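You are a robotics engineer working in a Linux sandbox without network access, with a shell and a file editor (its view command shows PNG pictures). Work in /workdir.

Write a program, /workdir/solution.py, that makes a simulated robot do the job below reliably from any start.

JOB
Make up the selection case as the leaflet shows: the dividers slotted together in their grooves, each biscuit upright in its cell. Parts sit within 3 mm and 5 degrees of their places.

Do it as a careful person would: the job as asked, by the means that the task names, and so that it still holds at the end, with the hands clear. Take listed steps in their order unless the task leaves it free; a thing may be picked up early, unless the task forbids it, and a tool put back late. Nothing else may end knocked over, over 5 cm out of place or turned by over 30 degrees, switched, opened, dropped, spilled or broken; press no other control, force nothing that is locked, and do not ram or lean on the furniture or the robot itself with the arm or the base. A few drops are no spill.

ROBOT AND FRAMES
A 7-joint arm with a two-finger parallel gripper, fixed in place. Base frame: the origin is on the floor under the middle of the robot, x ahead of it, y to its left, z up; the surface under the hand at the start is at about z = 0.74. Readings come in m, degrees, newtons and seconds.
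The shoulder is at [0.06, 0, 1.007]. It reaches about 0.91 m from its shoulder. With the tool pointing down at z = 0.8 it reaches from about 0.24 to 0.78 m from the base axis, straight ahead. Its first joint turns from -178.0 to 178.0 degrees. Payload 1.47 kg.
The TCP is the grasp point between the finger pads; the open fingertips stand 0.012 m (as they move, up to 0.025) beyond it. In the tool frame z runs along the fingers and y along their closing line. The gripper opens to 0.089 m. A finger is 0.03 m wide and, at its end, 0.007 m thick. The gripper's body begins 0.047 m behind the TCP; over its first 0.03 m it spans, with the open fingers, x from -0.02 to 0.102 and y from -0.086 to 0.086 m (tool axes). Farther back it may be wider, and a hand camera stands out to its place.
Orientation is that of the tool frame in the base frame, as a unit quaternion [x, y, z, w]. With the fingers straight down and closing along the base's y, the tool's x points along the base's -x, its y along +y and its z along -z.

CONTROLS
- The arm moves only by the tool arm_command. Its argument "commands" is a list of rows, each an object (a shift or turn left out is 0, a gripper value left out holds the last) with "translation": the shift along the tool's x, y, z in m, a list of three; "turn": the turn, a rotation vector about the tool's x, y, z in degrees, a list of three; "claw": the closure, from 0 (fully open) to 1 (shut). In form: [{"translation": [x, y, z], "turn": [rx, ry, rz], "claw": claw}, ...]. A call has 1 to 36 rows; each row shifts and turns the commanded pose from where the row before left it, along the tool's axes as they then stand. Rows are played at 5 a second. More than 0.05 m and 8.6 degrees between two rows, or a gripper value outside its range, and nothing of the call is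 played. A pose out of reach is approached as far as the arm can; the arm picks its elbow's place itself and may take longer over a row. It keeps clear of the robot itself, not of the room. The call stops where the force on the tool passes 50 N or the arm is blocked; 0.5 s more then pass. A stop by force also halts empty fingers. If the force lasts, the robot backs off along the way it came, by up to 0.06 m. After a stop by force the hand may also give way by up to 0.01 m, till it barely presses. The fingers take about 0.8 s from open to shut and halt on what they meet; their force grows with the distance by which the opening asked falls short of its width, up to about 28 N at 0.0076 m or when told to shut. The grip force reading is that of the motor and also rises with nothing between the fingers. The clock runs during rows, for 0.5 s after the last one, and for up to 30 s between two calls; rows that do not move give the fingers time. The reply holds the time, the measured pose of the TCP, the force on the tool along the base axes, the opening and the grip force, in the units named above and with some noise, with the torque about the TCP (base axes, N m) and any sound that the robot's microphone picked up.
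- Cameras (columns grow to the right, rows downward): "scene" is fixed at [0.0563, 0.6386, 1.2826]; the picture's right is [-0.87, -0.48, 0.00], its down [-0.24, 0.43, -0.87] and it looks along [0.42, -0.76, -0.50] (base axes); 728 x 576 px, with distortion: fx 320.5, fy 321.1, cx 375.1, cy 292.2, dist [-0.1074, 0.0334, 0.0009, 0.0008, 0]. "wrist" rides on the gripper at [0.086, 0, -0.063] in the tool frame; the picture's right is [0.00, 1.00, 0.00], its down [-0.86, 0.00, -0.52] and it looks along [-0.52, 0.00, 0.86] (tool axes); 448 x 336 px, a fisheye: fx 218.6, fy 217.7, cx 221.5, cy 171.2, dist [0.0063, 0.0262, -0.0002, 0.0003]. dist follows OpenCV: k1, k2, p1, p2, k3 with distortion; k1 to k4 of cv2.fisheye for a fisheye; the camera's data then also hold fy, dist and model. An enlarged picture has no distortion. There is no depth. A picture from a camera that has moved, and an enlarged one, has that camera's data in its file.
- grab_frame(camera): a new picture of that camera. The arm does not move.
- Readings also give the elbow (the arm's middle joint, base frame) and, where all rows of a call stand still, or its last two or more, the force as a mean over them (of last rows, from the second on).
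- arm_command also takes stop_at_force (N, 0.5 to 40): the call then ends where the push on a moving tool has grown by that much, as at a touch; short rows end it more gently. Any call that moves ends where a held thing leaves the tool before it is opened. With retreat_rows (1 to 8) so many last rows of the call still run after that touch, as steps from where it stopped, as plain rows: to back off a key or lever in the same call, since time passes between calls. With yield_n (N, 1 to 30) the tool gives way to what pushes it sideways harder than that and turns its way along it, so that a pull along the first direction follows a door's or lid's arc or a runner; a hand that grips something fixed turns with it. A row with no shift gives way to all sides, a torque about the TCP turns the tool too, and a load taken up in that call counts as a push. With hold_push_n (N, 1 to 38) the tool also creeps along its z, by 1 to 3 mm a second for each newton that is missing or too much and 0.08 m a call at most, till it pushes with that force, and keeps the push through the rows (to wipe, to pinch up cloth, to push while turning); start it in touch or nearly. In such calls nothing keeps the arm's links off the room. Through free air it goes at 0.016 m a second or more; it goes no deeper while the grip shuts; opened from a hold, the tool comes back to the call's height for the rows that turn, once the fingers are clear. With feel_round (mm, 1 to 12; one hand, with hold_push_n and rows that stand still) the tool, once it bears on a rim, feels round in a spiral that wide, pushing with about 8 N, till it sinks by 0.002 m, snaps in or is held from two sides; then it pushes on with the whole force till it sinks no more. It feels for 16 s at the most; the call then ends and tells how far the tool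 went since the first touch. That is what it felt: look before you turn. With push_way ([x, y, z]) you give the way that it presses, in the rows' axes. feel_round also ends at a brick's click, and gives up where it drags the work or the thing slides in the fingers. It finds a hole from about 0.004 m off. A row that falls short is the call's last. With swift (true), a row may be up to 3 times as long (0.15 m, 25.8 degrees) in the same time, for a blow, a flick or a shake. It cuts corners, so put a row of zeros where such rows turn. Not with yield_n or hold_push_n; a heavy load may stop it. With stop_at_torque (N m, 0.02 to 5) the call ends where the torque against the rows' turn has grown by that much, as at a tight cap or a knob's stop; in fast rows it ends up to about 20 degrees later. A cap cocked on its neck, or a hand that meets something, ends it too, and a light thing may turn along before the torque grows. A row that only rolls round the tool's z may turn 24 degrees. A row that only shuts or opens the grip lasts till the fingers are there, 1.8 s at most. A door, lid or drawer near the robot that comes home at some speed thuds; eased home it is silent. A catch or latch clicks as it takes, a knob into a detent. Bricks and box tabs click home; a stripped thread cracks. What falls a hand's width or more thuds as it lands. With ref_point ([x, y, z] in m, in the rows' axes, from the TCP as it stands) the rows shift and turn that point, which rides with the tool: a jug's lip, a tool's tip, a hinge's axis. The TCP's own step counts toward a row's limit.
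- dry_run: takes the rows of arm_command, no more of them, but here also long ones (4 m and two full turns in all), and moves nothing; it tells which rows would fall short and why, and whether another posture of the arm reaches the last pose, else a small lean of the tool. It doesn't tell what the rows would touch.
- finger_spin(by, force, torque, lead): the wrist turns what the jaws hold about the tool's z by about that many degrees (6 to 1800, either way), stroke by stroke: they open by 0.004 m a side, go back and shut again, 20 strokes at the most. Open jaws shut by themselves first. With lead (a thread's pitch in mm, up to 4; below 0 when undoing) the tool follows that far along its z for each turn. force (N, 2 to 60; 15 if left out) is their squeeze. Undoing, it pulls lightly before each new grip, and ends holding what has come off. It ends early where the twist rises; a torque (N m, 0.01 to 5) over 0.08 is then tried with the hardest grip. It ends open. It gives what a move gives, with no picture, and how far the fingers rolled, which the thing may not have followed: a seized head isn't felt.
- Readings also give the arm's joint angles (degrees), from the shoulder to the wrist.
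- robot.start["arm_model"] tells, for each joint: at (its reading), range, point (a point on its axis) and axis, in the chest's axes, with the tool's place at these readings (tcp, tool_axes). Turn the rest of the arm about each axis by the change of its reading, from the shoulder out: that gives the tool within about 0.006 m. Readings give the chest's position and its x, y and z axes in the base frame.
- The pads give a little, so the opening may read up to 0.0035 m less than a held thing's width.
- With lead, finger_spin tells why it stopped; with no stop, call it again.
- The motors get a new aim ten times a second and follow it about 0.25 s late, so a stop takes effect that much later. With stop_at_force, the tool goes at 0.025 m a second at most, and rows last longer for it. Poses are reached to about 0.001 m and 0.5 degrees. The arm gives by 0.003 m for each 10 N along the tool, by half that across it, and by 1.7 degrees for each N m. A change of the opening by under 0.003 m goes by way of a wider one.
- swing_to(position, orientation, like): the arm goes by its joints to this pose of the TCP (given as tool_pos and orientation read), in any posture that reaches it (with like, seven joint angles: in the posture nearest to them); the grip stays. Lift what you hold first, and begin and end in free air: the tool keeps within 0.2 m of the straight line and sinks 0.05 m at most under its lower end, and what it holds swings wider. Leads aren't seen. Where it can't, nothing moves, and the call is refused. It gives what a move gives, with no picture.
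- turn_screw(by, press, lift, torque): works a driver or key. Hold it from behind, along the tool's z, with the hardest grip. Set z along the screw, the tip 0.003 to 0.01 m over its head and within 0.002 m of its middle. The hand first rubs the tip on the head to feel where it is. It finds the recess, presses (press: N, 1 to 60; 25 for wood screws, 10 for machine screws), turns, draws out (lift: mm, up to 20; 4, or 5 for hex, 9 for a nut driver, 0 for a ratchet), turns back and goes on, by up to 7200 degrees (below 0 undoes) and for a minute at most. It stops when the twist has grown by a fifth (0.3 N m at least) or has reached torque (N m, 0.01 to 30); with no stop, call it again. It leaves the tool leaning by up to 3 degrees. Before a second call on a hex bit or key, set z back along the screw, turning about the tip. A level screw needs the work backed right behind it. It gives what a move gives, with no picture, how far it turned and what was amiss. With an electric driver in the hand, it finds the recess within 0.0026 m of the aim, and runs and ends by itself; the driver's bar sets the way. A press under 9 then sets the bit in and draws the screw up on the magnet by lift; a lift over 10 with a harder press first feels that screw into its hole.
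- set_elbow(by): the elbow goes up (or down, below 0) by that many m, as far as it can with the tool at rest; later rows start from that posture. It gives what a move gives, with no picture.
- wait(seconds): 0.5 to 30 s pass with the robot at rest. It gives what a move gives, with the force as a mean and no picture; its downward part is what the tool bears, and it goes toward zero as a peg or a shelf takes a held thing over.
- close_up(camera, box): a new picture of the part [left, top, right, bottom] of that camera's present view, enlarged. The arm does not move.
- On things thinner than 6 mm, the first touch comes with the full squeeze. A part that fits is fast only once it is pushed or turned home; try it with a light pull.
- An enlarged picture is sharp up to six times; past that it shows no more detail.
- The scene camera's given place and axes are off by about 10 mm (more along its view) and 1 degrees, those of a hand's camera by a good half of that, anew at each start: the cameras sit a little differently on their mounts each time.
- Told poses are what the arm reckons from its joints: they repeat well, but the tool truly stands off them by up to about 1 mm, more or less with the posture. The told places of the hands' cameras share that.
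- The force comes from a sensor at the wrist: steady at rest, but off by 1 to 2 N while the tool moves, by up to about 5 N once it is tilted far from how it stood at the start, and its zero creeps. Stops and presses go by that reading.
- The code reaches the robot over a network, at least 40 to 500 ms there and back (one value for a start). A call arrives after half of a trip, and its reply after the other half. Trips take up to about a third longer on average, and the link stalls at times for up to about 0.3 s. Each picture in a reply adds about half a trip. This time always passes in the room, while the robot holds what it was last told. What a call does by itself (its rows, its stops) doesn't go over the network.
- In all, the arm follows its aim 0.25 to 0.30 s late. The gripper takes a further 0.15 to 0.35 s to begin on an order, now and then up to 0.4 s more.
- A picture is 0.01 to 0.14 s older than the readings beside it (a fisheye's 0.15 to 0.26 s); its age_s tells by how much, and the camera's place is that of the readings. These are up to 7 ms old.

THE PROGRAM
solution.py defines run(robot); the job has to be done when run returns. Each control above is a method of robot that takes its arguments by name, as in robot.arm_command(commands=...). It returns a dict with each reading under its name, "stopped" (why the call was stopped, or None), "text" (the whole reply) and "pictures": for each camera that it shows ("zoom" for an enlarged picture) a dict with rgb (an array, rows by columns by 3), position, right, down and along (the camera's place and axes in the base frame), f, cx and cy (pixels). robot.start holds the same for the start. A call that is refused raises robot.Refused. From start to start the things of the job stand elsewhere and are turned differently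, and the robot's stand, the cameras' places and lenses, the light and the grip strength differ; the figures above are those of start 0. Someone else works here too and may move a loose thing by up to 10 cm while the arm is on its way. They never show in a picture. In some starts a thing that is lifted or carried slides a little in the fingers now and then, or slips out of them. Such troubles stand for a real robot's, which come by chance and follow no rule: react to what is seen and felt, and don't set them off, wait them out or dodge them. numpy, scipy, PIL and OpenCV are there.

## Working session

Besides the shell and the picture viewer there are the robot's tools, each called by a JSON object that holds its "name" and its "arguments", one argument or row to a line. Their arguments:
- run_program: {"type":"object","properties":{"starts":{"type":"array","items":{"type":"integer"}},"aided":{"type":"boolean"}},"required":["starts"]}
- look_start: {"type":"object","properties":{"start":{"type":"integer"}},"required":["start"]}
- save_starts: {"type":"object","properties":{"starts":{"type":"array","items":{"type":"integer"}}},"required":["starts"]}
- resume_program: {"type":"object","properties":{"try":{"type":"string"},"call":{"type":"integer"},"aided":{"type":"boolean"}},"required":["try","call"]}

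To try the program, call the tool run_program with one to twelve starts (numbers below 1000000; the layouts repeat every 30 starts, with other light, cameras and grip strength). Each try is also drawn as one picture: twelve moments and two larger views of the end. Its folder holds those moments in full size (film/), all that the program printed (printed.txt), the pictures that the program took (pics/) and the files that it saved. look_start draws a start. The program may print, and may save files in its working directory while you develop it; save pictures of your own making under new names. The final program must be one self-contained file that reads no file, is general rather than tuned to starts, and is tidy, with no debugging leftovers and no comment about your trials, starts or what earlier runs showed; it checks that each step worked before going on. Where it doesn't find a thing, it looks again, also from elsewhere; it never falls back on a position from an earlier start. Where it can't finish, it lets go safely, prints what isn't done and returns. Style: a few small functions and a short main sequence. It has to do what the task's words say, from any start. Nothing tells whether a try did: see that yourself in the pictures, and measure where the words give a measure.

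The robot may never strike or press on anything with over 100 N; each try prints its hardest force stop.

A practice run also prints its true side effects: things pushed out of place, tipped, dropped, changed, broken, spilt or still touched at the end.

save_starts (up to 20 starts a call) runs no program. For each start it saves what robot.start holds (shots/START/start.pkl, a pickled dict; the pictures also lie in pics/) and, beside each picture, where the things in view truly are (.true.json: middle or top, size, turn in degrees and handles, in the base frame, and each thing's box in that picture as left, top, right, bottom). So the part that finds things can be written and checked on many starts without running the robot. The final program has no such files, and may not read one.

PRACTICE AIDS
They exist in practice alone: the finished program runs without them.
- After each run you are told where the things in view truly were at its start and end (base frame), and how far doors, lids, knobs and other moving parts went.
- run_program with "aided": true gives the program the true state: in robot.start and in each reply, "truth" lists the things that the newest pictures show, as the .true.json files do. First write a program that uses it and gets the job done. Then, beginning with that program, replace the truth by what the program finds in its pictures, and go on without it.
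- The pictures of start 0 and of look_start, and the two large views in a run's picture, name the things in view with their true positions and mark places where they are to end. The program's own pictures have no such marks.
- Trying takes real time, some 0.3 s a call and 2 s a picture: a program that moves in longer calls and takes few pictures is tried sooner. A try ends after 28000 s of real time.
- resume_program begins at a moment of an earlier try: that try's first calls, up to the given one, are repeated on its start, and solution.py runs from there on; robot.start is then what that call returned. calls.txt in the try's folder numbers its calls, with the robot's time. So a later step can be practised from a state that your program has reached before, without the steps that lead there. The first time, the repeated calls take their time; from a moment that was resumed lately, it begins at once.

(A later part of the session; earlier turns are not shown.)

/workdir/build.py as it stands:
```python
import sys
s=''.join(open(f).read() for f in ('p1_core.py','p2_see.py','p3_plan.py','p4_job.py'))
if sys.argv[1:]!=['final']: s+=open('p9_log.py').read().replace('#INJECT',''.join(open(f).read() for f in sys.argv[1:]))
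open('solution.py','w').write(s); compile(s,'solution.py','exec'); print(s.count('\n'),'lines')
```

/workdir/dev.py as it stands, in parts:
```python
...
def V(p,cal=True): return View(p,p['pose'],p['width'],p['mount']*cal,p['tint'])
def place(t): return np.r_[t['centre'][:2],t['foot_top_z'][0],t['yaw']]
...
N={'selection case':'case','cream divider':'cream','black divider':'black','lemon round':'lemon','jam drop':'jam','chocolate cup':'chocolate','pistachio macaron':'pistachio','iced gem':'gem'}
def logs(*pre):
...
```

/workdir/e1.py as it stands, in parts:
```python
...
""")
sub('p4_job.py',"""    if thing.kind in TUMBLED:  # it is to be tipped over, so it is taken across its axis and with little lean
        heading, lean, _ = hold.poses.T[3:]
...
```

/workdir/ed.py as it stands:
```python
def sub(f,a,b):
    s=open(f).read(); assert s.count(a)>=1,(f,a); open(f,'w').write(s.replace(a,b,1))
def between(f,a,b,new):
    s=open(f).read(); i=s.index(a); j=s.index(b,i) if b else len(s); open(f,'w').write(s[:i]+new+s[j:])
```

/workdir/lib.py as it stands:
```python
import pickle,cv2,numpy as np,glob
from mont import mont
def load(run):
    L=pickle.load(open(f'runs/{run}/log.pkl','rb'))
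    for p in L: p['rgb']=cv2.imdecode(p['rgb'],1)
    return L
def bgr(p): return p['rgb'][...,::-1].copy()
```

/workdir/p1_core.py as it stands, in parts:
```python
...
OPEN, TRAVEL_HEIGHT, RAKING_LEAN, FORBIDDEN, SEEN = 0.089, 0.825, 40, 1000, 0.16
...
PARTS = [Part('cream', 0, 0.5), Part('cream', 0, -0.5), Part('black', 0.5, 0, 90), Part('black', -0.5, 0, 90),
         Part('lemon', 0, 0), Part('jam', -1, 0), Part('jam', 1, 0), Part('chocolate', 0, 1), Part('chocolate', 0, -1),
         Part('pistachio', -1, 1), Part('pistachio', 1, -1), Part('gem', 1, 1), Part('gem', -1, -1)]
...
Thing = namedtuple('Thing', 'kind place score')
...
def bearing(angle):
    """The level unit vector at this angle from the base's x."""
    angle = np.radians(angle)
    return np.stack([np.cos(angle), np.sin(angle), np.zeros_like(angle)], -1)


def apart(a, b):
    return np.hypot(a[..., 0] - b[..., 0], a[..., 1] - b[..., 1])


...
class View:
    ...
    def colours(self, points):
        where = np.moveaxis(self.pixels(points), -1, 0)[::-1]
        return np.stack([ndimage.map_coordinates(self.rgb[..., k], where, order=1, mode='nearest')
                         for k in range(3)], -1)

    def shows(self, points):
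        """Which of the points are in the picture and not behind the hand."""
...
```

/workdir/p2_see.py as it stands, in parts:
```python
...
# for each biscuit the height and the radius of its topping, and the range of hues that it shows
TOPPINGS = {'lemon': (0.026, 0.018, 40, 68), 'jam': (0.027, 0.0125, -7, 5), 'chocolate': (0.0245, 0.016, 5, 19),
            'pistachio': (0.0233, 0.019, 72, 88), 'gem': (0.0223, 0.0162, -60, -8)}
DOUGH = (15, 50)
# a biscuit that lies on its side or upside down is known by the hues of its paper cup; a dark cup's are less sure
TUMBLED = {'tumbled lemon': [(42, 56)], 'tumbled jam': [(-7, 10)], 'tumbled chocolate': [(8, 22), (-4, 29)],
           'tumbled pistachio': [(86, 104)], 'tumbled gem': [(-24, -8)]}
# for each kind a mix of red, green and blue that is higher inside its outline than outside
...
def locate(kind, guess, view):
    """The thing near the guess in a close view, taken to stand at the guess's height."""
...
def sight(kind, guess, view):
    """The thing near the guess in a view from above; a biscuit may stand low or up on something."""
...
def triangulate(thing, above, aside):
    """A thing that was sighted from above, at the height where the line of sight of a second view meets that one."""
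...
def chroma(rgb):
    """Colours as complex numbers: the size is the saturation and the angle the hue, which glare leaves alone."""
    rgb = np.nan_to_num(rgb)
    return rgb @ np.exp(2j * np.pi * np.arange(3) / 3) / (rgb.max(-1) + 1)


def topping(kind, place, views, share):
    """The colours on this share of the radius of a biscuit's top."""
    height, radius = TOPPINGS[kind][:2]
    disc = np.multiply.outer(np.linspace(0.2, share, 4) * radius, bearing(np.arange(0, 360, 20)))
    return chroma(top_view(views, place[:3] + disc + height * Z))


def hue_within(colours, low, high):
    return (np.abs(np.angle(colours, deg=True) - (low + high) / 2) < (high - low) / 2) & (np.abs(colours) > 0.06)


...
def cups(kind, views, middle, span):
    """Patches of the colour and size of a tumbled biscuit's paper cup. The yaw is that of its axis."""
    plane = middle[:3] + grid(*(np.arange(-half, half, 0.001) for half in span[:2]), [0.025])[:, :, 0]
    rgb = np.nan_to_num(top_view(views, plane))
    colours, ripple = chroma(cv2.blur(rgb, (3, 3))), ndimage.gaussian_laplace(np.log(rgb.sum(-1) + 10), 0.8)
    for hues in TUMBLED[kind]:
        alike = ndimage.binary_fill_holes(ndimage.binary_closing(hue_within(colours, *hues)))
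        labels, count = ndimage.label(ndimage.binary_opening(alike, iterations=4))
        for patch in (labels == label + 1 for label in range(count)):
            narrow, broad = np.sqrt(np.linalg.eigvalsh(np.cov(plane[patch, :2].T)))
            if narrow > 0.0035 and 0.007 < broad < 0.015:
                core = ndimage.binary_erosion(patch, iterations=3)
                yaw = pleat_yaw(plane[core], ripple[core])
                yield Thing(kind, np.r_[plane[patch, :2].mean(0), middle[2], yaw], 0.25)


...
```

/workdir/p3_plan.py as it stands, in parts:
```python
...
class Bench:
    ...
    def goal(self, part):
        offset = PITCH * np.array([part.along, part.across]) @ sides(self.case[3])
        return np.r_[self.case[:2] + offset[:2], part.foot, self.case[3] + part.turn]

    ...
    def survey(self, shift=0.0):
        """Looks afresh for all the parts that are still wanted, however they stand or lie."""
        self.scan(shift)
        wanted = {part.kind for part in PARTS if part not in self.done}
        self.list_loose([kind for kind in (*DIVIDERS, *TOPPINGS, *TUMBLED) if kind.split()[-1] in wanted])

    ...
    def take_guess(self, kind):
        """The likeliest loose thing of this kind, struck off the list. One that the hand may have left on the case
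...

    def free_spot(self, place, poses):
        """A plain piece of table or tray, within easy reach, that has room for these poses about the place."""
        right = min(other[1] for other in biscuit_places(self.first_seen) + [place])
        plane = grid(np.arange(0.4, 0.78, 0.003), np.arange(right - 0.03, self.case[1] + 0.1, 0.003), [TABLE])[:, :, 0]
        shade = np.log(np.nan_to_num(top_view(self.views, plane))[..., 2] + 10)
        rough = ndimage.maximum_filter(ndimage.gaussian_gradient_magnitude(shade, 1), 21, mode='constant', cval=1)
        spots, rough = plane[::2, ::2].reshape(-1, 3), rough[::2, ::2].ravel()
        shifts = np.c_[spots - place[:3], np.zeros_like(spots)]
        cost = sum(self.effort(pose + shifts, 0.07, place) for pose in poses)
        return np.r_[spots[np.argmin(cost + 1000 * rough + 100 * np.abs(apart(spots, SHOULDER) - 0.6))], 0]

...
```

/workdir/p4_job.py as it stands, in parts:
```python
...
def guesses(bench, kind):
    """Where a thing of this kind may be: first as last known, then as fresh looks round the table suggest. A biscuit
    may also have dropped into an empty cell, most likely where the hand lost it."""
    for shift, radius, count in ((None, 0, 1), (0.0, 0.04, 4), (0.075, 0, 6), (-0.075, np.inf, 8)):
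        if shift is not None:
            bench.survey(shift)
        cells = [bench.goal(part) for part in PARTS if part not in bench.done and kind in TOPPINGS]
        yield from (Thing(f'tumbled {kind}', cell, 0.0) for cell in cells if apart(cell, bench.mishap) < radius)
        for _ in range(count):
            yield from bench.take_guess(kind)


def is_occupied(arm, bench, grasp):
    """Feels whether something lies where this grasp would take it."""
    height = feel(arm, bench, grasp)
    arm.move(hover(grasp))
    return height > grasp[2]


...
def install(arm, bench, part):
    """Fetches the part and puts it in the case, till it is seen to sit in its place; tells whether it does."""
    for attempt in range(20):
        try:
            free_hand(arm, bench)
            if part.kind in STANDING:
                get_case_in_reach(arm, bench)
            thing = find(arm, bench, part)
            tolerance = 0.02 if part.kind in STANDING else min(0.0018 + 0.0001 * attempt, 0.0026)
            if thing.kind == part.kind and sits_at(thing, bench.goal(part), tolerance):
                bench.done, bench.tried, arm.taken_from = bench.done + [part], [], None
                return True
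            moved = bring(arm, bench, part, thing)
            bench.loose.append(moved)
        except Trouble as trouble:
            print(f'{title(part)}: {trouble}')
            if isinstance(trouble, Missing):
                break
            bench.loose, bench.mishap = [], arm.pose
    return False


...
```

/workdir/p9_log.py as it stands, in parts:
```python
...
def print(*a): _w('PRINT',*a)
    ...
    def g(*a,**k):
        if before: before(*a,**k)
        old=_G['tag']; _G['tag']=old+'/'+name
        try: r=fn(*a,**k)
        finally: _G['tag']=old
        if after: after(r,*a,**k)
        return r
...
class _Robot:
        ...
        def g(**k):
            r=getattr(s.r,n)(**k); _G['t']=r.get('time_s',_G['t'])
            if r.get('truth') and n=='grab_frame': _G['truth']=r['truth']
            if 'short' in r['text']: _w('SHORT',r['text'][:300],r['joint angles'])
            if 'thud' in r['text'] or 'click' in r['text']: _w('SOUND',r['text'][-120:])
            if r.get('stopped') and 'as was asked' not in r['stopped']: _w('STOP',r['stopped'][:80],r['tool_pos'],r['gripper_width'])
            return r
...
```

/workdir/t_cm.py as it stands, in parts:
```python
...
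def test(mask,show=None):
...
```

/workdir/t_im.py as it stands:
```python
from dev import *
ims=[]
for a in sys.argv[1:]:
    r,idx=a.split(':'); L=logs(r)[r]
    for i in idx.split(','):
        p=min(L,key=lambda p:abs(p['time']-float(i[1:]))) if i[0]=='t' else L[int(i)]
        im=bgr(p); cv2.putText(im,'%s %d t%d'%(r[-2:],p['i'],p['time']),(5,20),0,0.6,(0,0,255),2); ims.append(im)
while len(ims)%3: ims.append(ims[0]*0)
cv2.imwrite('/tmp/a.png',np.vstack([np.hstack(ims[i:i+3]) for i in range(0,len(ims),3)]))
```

View /tmp/a.png

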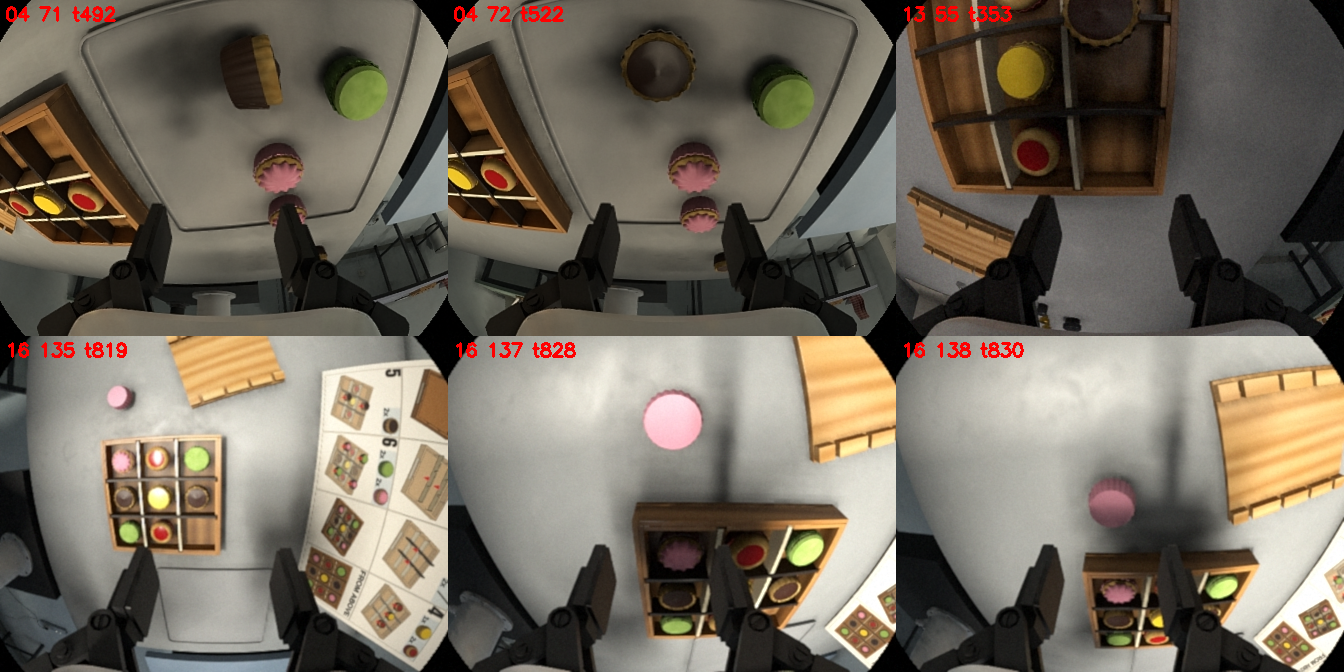

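```bash
cd /workdir && cat dev.py && cat t_cm.py && cat > t_q.py <<'EOF'
from dev import *
L=logs('056_start6004')['056_start6004']
for i in (72,):
    v=view(L[i]); g=np.array([0.6635,-0.1329,0.74,0])
    for foot in (0.74,0.755,0.77):
        t=locate('chocolate',np.r_[g[:2],foot,0],v); c=topping('chocolate',t.place,[v],0.6).mean(); print(t,abs(c),np.angle(c,deg=True))
    print(L[i]['tint'])
EOF
python3 t_q.py
```

```text
import pickle,numpy as np,cv2,sys,time
from mont import mont
np.set_printoptions(suppress=True, linewidth=220, precision=2)
for f in ('p1_core.py','p2_see.py','p3_plan.py'):
    try: exec(compile(open(f).read(),f,'exec'))
    except FileNotFoundError: pass
def data():
    F=pickle.load(open('fish.pkl','rb')); M=pickle.load(open('mounts.pkl','rb'))
    for r in F:
        for p in F[r]: p['mount'],p['tint']=M[r]; p['run']=r[9:]
    return F
def V(p,cal=True): return View(p,p['pose'],p['width'],p['mount']*cal,p['tint'])
def place(t): return np.r_[t['centre'][:2],t['foot_top_z'][0],t['yaw']]
def true(p,name,near=None):
    near=p['pose'] if near is None else near
    return min((place(t) for t in p['truth'] if t['name']==name),key=lambda q:apart(q,near))
N={'selection case':'case','cream divider':'cream','black divider':'black','lemon round':'lemon','jam drop':'jam','chocolate cup':'chocolate','pistachio macaron':'pistachio','iced gem':'gem'}
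def logs(*pre):
    import glob
    from lib import load
    out={}
    for q in pre:
        for d in sorted(glob.glob(f'runs/{q}*')):
            r=d[5:]; out[r]=load(r)
            for i,p in enumerate(out[r]): p['mount'],p['tint']=out[r][-1]['mount'],out[r][-1]['tint']; p['run']=r; p['i']=i
    return out
def truths(p,kind): return [place(t) for t in p['truth'] if N.get(t['name'])==kind]
def scans(L):
    S=[p for p in L if p['tag'].endswith('scan')]; return [S[i:i+4] for i in range(0,len(S)-3,4)]
def bgr(p): return p['rgb'][...,::-1].copy()
def crop(p,c,R=30,k=3,pts=()):
    v=V(p); c=v.pixels(c).round().astype(int)
    im=cv2.resize(cv2.getRectSubPix(bgr(p),(2*R+1,2*R+1),(float(c[0]),float(c[1]))),None,fx=k,fy=k,interpolation=cv2.INTER_CUBIC)
    for q in (v.pixels(pts) if len(pts) else ()): cv2.circle(im,tuple(((q-c+R+0.5)*k-0.5).round().astype(int)),1,(255,0,0),-1)
    return im
def pics(run,width=OPEN):
    """The wrist pictures of a run without a log, as log entries."""
    import glob,json
    out=[]; C=np.array([[0,1,0],[-0.857,0,-0.515],[-0.515,0,0.857]]).T
    for f in sorted(glob.glob(f'runs/{run}/pics/*wrist.png'),key=lambda f:int(f.split('/')[-1].split('_')[0]))[1:]:
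        p=json.load(open(f[:-3]+'json')); p['rgb']=cv2.imread(f)[...,::-1].copy()
        T=Rotation.from_matrix(np.stack([p[k] for k in ('right','down','along')],1)@C.T)
        h,r,pi=(T*Rotation.from_matrix(FINGERS_DOWN)).as_euler('ZXY',degrees=True)
        p.update(pose=np.r_[p['position']-T.apply(CAMERA_ON_HAND),h,-pi,r],width=width,mount=np.zeros(6),tint=np.ones(3)); out.append(p)
    rgb=np.concatenate([p['rgb'][20:200,60:330].reshape(-1,3) for p in out[:4]])+1.0
    for p in out: p['tint']=np.median(rgb/rgb[:,1:2],axis=0)
    return out
from dev import *
O=pickle.load(open('cupmaps.pkl','rb')); P=grid(*[np.arange(-.05,.0499,.001)]*2)
def mask0(k,rgb):
    colour = chroma(cv2.blur(rgb, (3, 3))) / np.exp(1j * np.radians(TUMBLED['tumbled '+k]))
    alike = (np.abs(np.angle(colour, deg=True)) < 7) & (np.abs(colour) > 0.11)
    return [ndimage.binary_opening(ndimage.binary_closing(alike), iterations=4)]
def found(masks):
    for m in masks:
        labels,count=ndimage.label(m)
        for patch in (labels == label + 1 for label in range(count)):
            narrow, broad = np.sqrt(np.linalg.eigvalsh(np.cov(P[patch].T)))
            if narrow > 0.0035 and 0.007 < broad < 0.015 and np.hypot(*P[patch].mean(0))<0.016: return True
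    return False
def test(mask,show=None):
    ims=[]
    for k in TOPPINGS:
        o=[k]
        for near in (False,True):
            for on in (False,True):
                S=[p for p in O if (p['kind'],p['near'],p['on'])==(k,near,on)]; R=[found(mask(k,p['rgb'])) for p in S]; o.append('%s%s %d/%d'%('near' if near else 'far','-on'*int(on),sum(R),len(R)))
                for p in [p for p,r in zip(S,R) if not r][:9]:
                    im=(255*(p['rgb']/p['rgb'].max())**.8).astype(np.uint8)[...,::-1].copy(); m=mask(k,p['rgb'])[0]; im[m&~ndimage.binary_erosion(m)]=(255,0,0); ims.append(cv2.resize(im,None,fx=1.2,fy=1.2))
        print(*o,sep='  ')
    while len(ims)%11: ims.append(ims[0]*0)
    if ims: cv2.imwrite('/tmp/a.png',np.vstack([np.hstack(ims[i:i+11]) for i in range(0,len(ims),11)]))
if __name__=='__main__': test(mask0)Traceback (most recent call last):
  File "/workdir/t_q.py", line 4, in <module>
    v=view(L[i]); g=np.array([0.6635,-0.1329,0.74,0])
      ^^^^
NameError: name 'view' is not defined. Did you mean: 'View'?
```

```bash
cd /workdir && sed -i 's/v=view(/v=V(/' t_q.py && python3 t_q.py; ls runs | sed 's/_.*//' | uniq -c | awk '{printf "%s:%s ",$2,$1}'; for r in $(ls runs | sed 's/_.*//' | uniq); do ls runs/${r}_*/log.pkl 2>/dev/null | wc -l | tr '\n' ' '; done
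```

```text
Thing(kind='chocolate', place=array([ 0.66, -0.13,  0.74,  0.  ]), score=np.float64(0.44249742369267075)) 0.1744274718692667 19.21411692365471
Thing(kind='chocolate', place=array([ 0.68, -0.14,  0.76,  0.  ]), score=np.float64(-0.07407300214914601)) 0.186530363069446 31.99343784623885
Thing(kind='chocolate', place=array([ 0.66, -0.13,  0.77,  0.  ]), score=0.0) 0.18979711225132154 26.313280218681445
[1.05 1.   0.88]
002:1 003:1 004:1 005:1 006:1 007:1 008:6 009:1 010:12 011:2 012:12 013:3 014:12 015:8 016:1 017:1 018:8 019:1 020:8 021:1 022:6 023:12 024:10 025:6 026:6 027:3 028:6 029:1 030:1 031:8 032:8 033:12 034:1 035:1 036:1 037:1 038:1 039:1 040:12 041:10 050:8 051:12 052:10 053:4 054:12 055:10 056:10 0 1 1 1 0 1 6 1 12 2 12 3 12 8 1 1 8 1 8 1 6 12 10 6 6 3 6 1 1 8 8 12 1 1 1 1 1 1 12 0 8 12 0 4 12 10 10 
```

```bash
cd /workdir && cat > t_h2.py <<'EOF'
from dev import *
import glob
from lib import load
R=[]
for d in sorted(glob.glob('runs/0[345][0-9]_*/log.pkl')):
    r=d.split('/')[1]; L=logs(r)[r]
    if np.all(L[-1]['mount']==0): continue
    for p in L:
        near='approach' in p['tag']
        if not near and not p['tag'].endswith('scan'): continue
        v=None
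        for t in p['truth']:
            k=N.get(t['name'])
            if k not in TOPPINGS: continue
            q=place(t); v=v or V(p)
            if apart(q,v.eye)>(0.1 if near else 0.2) or not v.shows(q[:3]+0.025*Z+0.02*bearing(np.arange(0,360,90))).all(): continue
            if t['tilt']>20: q=np.r_[t['centre'][:2],t['foot_top_z'][1]-0.027,0]
            c=topping(k,q,[v],0.6).mean(); rgb=v.colours(q[:3]+0.025*Z+0.006*bearing(np.arange(0,360,30))).mean(0)
            R.append((r,p['i'],k,near,t['tilt'],np.angle(c,deg=True),abs(c),rgb.max(),np.median(v.rgb[...,1])))
pickle.dump(R,open('hues2.pkl','wb'))
EOF
time python3 t_h2.py; cat > t_h3.py <<'EOF'
from dev import *
R=pickle.load(open('hues2.pkl','rb'))
for k in TOPPINGS:
    for near in (True,False):
        for name,lo,hi in (('up',-1,12),('side',70,140),('down',160,181)):
            A=np.array([r[5:] for r in R if r[2]==k and r[3]==near and lo<r[4]<hi])
            if len(A): print(k,'near' if near else 'far',name,len(A),'hue',np.percentile(A[:,0],[0,0.5,5,50,95,99.5,100]).round(0),'sat',np.percentile(A[:,1],[0,1,10,50,90,100]))
EOF
python3 t_h3.py
```

```text
Traceback (most recent call last):
  File "/workdir/t_h2.py", line 7, in <module>
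    if np.all(L[-1]['mount']==0): continue
              ~^^^^
IndexError: list index out of range

real	0m0.291s
user	0m0.449s
sys	0m0.048s
Traceback (most recent call last):
  File "/workdir/t_h3.py", line 2, in <module>
    R=pickle.load(open('hues2.pkl','rb'))
                  ~~~~^^^^^^^^^^^^^^^^^^
FileNotFoundError: [Errno 2] No such file or directory: 'hues2.pkl'
```

```bash
cd /workdir && sed -i "s/if np.all(L\[-1\]/if not L or np.all(L[-1]/" t_h2.py && time python3 t_h2.py; python3 t_h3.py
```

```text
lemon near up 1366 hue [45. 46. 46. 48. 54. 60. 62.] sat [0.06 0.29 0.46 0.63 0.72 0.77]
lemon near side 131 hue [35. 37. 38. 44. 46. 48. 48.] sat [0.44 0.47 0.56 0.58 0.62 0.69]
lemon near down 21 hue [44. 44. 46. 48. 48. 48. 49.] sat [0.32 0.35 0.52 0.59 0.63 0.64]
lemon far up 740 hue [45. 45. 47. 49. 56. 60. 61.] sat [0.13 0.29 0.46 0.68 0.72 0.75]
lemon far side 165 hue [41. 42. 42. 44. 46. 48. 48.] sat [0.55 0.55 0.56 0.58 0.59 0.68]
lemon far down 60 hue [48. 48. 48. 49. 49. 49. 49.] sat [0.53 0.57 0.59 0.6  0.61 0.68]
jam near up 1930 hue [-4. -3. -2. -1.  0.  1.  2.] sat [0.19 0.3  0.5  0.74 0.86 0.89]
jam near side 112 hue [ 2.  2.  2. 13. 26. 28. 28.] sat [0.4  0.45 0.48 0.57 0.68 0.73]
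jam near down 31 hue [1. 2. 2. 2. 3. 3. 3.] sat [0.31 0.32 0.36 0.51 0.6  0.71]
jam far up 1399 hue [-4. -2. -1. -1.  1.  1.  3.] sat [0.08 0.24 0.43 0.77 0.86 0.89]
jam far side 91 hue [ 2.  3.  3. 12. 23. 27. 27.] sat [0.47 0.48 0.49 0.61 0.68 0.73]
jam far down 14 hue [2. 2. 2. 3. 3. 3. 3.] sat [0.52 0.52 0.53 0.54 0.71 0.72]
chocolate near up 1559 hue [ 4.  6.  9. 12. 15. 17. 19.] sat [0.06 0.1  0.15 0.23 0.36 0.62]
chocolate near side 66 hue [16. 17. 19. 28. 32. 32. 32.] sat [0.17 0.18 0.34 0.44 0.51 0.55]
chocolate near down 70 hue [15. 15. 16. 17. 20. 21. 21.] sat [0.08 0.09 0.11 0.18 0.19 0.38]
chocolate far up 1254 hue [ 6.  8. 10. 13. 15. 16. 20.] sat [0.1  0.11 0.14 0.22 0.36 0.46]
chocolate far side 85 hue [19. 19. 20. 31. 33. 33. 33.] sat [0.35 0.38 0.43 0.45 0.5  0.52]
chocolate far down 22 hue [16. 16. 17. 17. 18. 18. 18.] sat [0.18 0.18 0.19 0.3  0.34 0.37]
pistachio near up 1083 hue [72. 78. 79. 81. 83. 85. 86.] sat [0.38 0.4  0.41 0.42 0.43 0.48]
pistachio near side 52 hue [80. 81. 84. 89. 96. 98. 98.] sat [0.26 0.27 0.32 0.41 0.45 0.46]
pistachio near down 8 hue [92. 92. 92. 94. 97. 97. 97.] sat [0.15 0.15 0.18 0.28 0.39 0.43]
pistachio far up 1502 hue [73. 77. 79. 81. 82. 84. 84.] sat [0.36 0.39 0.4  0.41 0.42 0.44]
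pistachio far side 41 hue [81. 81. 85. 86. 93. 94. 94.] sat [0.33 0.33 0.34 0.38 0.45 0.45]
pistachio far down 10 hue [93. 93. 93. 95. 95. 95. 95.] sat [0.3  0.3  0.32 0.34 0.45 0.45]
gem near up 1230 hue [-56. -32. -18. -15. -13. -10.  -9.] sat [0.1  0.21 0.3  0.33 0.34 0.36]
gem near side 37 hue [-16. -16. -16.  -1.   4.   5.   5.] sat [0.24 0.24 0.27 0.31 0.33 0.38]
gem near down 48 hue [-31. -28. -17. -15. -13. -12. -12.] sat [0.15 0.18 0.24 0.27 0.29 0.3 ]
gem far up 1307 hue [-62. -60. -18. -16. -14. -14. -13.] sat [0.03 0.11 0.29 0.31 0.33 0.34]
gem far side 21 hue [-17. -17. -16.  -4.   1.   2.   2.] sat [0.28 0.28 0.28 0.3  0.32 0.33]
gem far down 18 hue [-62. -62. -60. -16. -15. -14. -14.] sat [0.02 0.03 0.12 0.25 0.27 0.28]
real	1m49.243s
user	1m47.545s
sys	0m1.723s
```

```bash
cd /workdir && sed -i "s/'chocolate': (0.0245, 0.016, 5, 19)/'chocolate': (0.0245, 0.016, 3, 22)/" p2_see.py && cat > t_g2.py <<'EOF'
from dev import *
import glob
R=[]
for d in sorted(glob.glob('runs/05[3-6]_*/log.pkl')):
    r=d.split('/')[1]; L=logs(r)[r]
    for i,p in enumerate(L[:-1]):
        if 'approach' not in p['tag'] or p['part'][0]!='chocolate': continue
        v=V(p); T=[t for t in p['truth'] if N.get(t['name'])=='chocolate' and apart(place(t),v.eye)<0.05]
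        if not T: continue
        t=T[0]; g=place(t); s=sight('chocolate',g,v); o=[r,i,t['tilt'],round(s.score,2)]
        n=L[i+1]
        if 'approach' in n['tag'] and n['time']-p['time']<5 and s.score>=SEEN:
            a=V(n); th=triangulate(s,v,a); pl=th.place
            x, y, _ = a.eye - pl[:3]
            front = 0.019 * bearing(np.degrees(np.arctan2(y, x)) + np.arange(-30, 31, 3))
            flank = chroma(a.colours(pl[:3] + front + np.multiply.outer(np.linspace(0.019, 0.024, 6), [Z]))).mean()
            o+=[round(th.score,2),round(np.angle(flank,deg=True),1),round(abs(flank),2)]
        R.append(o)
for o in R:
    if o[2]>20: print(*o,end=' | ')
U=[o for o in R if o[2]<20]; print(); print('up sight',np.percentile([o[3] for o in U],[0,2,10,50]),len(U))
print(np.percentile([o[4:] for o in U if len(o)>4],[0,2,10,50,100],axis=0))
EOF
python3 t_g2.py
cat > t_cm3.py <<'EOF'
from t_cm import *
import t_cm
for ch in ([(8,22),(7,27)],[(7,27)],[(7,25)],[(8,22),(5,29)]):
  H={'lemon':[(42,56)],'jam':[(-7,10)],'chocolate':ch,'pistachio':[(86,104)],'gem':[(-65,-8)]}
  def mask(k,rgb):
    colour = chroma(cv2.blur(rgb, (3, 3))); out=[]
    for h in H[k]:
        m=ndimage.binary_opening(ndimage.binary_fill_holes(ndimage.binary_closing(hue_within(colour,*h))), iterations=4)
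        l,c=ndimage.label(m)
        for j in range(c):
            if not hue_within(colour[l==j+1].mean(),*h): m[l==j+1]=0
        out.append(m)
    return out
  print(ch); test(mask)
EOF
python3 t_cm3.py | grep -v "^lemon\|^jam\|^pist"
```

```text
053_start348 89 136 0.0 | 053_start348 94 180 0.0 | 053_start348 99 180 0.0 | 053_start348 104 180 0.0 | 053_start348 109 180 0.0 | 053_start348 114 180 0.0 | 053_start348 119 180 0.0 | 053_start348 124 180 0.0 | 053_start348 129 180 0.0 | 053_start348 134 180 0.0 | 053_start348 139 180 0.0 | 053_start348 157 82 0.0 | 053_start348 206 105 0.12 | 053_start348 207 180 0.0 | 053_start348 208 82 0.02 | 053_start348 248 82 0.0 | 053_start348 249 82 0.0 | 053_start348 250 180 0.0 | 053_start348 251 105 0.0 | 053_start6001 214 137 0.08 | 053_start6001 219 180 0.05 | 053_start6001 221 180 0.0 | 053_start6001 222 180 0.0 | 053_start6001 223 180 0.0 | 053_start6001 224 180 0.0 | 053_start6001 225 180 0.0 | 053_start6001 226 180 0.0 | 053_start6001 227 180 0.0 | 053_start6001 228 180 0.0 | 053_start6001 229 180 0.0 | 053_start6001 230 180 0.0 | 053_start6001 231 180 0.0 | 053_start6001 232 180 0.0 | 053_start6001 233 180 0.0 | 053_start6001 234 180 0.0 | 053_start6001 235 180 0.0 | 053_start6001 236 180 0.0 | 053_start6001 237 180 0.0 | 053_start6001 238 180 0.0 | 053_start6001 239 180 0.0 | 053_start6001 240 180 0.0 | 053_start6001 241 180 0.0 | 053_start6001 242 180 0.0 | 053_start6001 243 180 0.0 | 053_start6001 244 180 0.0 | 053_start6001 245 180 0.0 | 053_start6001 246 180 0.0 | 053_start6001 247 180 0.0 | 053_start6001 248 180 0.0 | 053_start6001 249 180 0.0 | 053_start6001 250 180 0.0 | 053_start6001 251 180 0.0 | 053_start6001 252 180 0.0 | 053_start6001 253 180 0.0 | 053_start6001 254 180 0.0 | 053_start6001 255 180 0.0 | 053_start6001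 256 180 0.0 | 053_start6004 193 104 0.08 | 053_start6004 211 82 0.0 | 053_start6004 212 82 0.0 | 053_start6004 213 82 0.0 | 053_start6008 116 135 0.0 | 053_start6008 117 180 0.0 | 053_start6008 118 180 0.02 | 053_start6008 119 180 0.0 | 053_start6008 120 180 0.0 | 053_start6008 121 180 0.0 | 053_start6008 127 180 0.0 | 053_start6008 136 180 0.0 | 053_start6008 141 180 0.0 | 053_start6008 142 82 0.04 | 054_start501 55 135 0.08 | 054_start501 56 82 0.02 | 054_start503 142 128 0.07 | 054_start503 143 82 0.0 | 054_start503 164 82 0.1 | 054_start506 55 82 0.06 | 054_start506 56 180 0.0 | 054_start506 57 82 0.05 | 054_start507 69 82 0.0 | 054_start6001 91 82 0.0 | 054_start6004 74 136 0.0 | 054_start6004 75 136 0.0 | 054_start6004 76 82 0.0 | 054_start6008 57 105 0.11 | 054_start6008 58 180 0.0 | 054_start6008 59 180 0.0 | 054_start6008 60 105 0.0 | 055_start508 55 133 0.04 | 055_start508 56 180 0.0 | 055_start508 57 82 0.0 | 055_start508 58 180 0.0 | 055_start508 59 105 0.0 | 055_start508 60 180 0.0 | 055_start508 61 82 0.0 | 055_start511 77 82 0.05 | 055_start511 78 180 0.0 | 055_start511 79 180 0.0 | 055_start511 80 105 0.0 | 055_start511 81 180 0.0 | 055_start511 82 82 0.0 | 055_start512 73 82 0.11 | 055_start512 74 180 0.0 | 055_start512 75 180 0.0 | 055_start512 76 180 0.0 | 055_start512 77 105 0.0 | 055_start6004 109 82 0.0 | 055_start6008 55 82 0.12 | 056_start509 82 149 0.0 | 056_start509 83 82 0.01 | 056_start513 56 82 0.0 | 056_start513 57 180 0.0 | 056_start513 58 82 0.0 | 056_start517 61 82 0.06 | 056_start6004 65 123 0.0 | 056_start6004 70 125 0.0 | 056_start6004 71 82 0.0 | 056_start6004 73 82 0.0 | 056_start6004 74 180 0.0 | 056_start6004 75 82 0.0 | 056_start6004 77 82 0.0 | 056_start6004 78 180 0.0 | 
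up sight [0.   0.   0.49 0.6 ] 192
[[ 0.07 29.4   0.34]
 [ 0.38 31.05  0.43]
 [ 0.44 35.22  0.47]
 [ 0.54 37.3   0.53]
 [ 0.64 42.5   0.68]]
[(8, 22), (7, 27)]
chocolate  far 17/17  far-on 21/34  near 40/40  near-on 25/28
gem  far 11/11  far-on 19/19  near 32/32  near-on 22/22
[(7, 27)]
chocolate  far 17/17  far-on 3/34  near 40/40  near-on 2/28
gem  far 11/11  far-on 19/19  near 32/32  near-on 22/22
[(7, 25)]
chocolate  far 17/17  far-on 13/34  near 40/40  near-on 14/28
gem  far 11/11  far-on 19/19  near 32/32  near-on 22/22
[(8, 22), (5, 29)]
chocolate  far 17/17  far-on 19/34  near 40/40  near-on 25/28
gem  far 11/11  far-on 19/19  near 32/32  near-on 22/22
```

```bash
cd /workdir && cat > e3.py <<'EOF'
from ed import *
sub('p2_see.py',"[(8, 22), (-4, 29)]","[(8, 22), (7, 27)]")
sub('p2_see.py',"[(-24, -8)]","[(-65, -8)]")
sub('p2_see.py',"(0.0223, 0.0162, -60, -8)","(0.0223, 0.0162, -65, -8)")
sub('p2_see.py',"if narrow > 0.0035 and 0.007 < broad < 0.015:","if narrow > 0.0035 and 0.007 < broad < 0.015 and hue_within(colours[patch].mean(), *hues):")
between('p4_job.py',"    for shift, radius, count in","def is_occupied(",
'''    for shift, radius, count in ((None, 0, 1), (0.0, 0.04, 6), (0.075, 0, 6), (-0.075, np.inf, 16)):
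        if shift is not None:
            bench.survey(shift)
        cells = [bench.goal(part) for part in PARTS if part not in bench.done and kind in TOPPINGS]
        bench.loose += [Thing(f'tumbled {kind}', cell, 0.33) for cell in cells if apart(cell, bench.mishap) < radius]
        for _ in range(count):
            yield from bench.take_guess(kind)


''')
sub('p4_job.py',"""                bench.done, bench.tried, arm.taken_from = bench.done + [part], [], None
""","""                bench.tick_off(part)
""")
sub('p3_plan.py',"    def free_spot(",'''    def tick_off(self, part):
        """Notes that the part is in its place, and forgets where it might have strayed to."""
        self.done.append(part)
        self.loose = [thing for thing in self.loose if thing.kind not in TUMBLED]
        self.tried, self.arm.taken_from = [], None

    def free_spot(''')
EOF
python3 e3.py; sed -i 's/if o\[2\]>20: print/if o[2]<20 and o[3]<0.3: print/' t_g2.py; python3 t_g2.py
```

```text
053_start6008 126 0 0.0 | 053_start6008 143 0 0.2 0.07 37.7 0.5 | 053_start6008 145 0 0.26 0.39 38.4 0.59 | 053_start6008 149 0 0.17 0.23 36.3 0.6 | 053_start6008 150 0 0.0 | 054_start6008 79 0 0.0 | 055_start6004 133 0 0.0 | 055_start6008 74 0 0.0 | 056_start509 85 0 0.0 | 056_start513 55 0 0.0 | 056_start514 80 0 0.0 | 
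up sight [0.   0.   0.49 0.6 ] 192
[[ 0.07 29.4   0.34]
 [ 0.38 31.05  0.43]
 [ 0.44 35.22  0.47]
 [ 0.54 37.3   0.53]
 [ 0.64 42.5   0.68]]
```

```bash
cd /workdir && python3 t_im.py 053_start6008:126,143,150 054_start6008:79 055_start6004:133 056_start509:85
```

```text
(no output)
```

View /tmp/a.png

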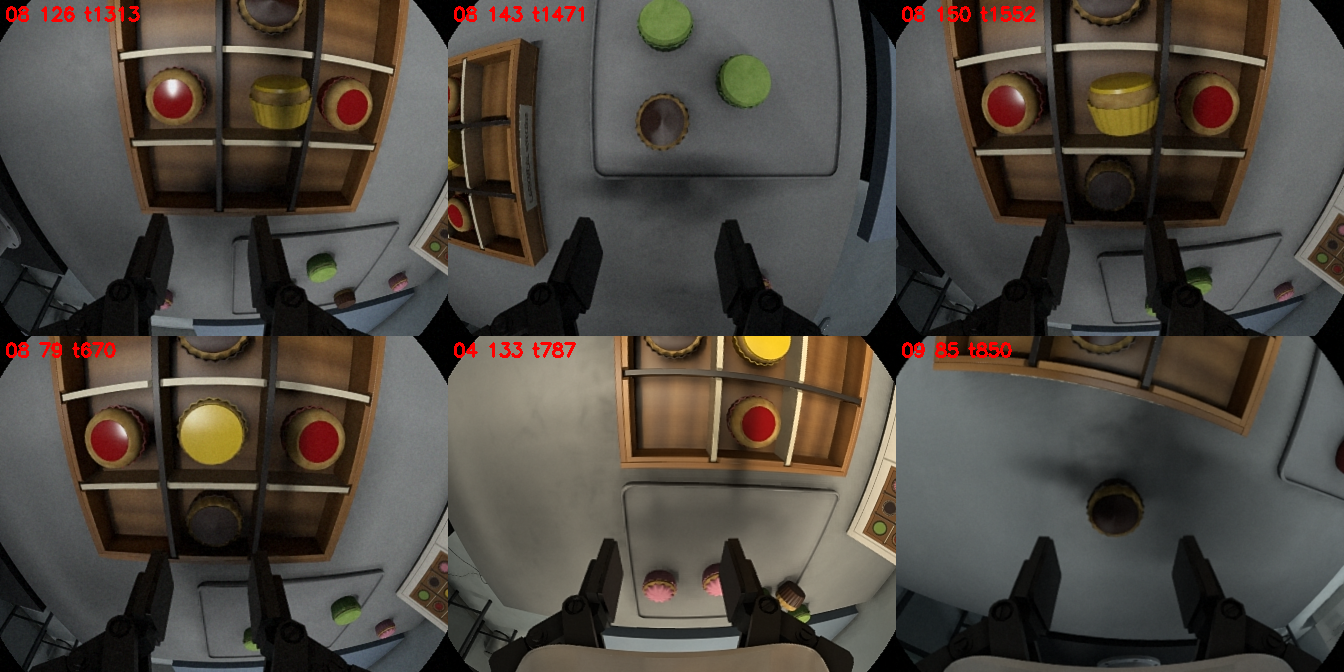

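```bash
cd /workdir && python3 build.py inj_case.py && awk 'length>120{print FILENAME": "FNR}' p[1-4]_*.py
```

```text
1336 lines
```

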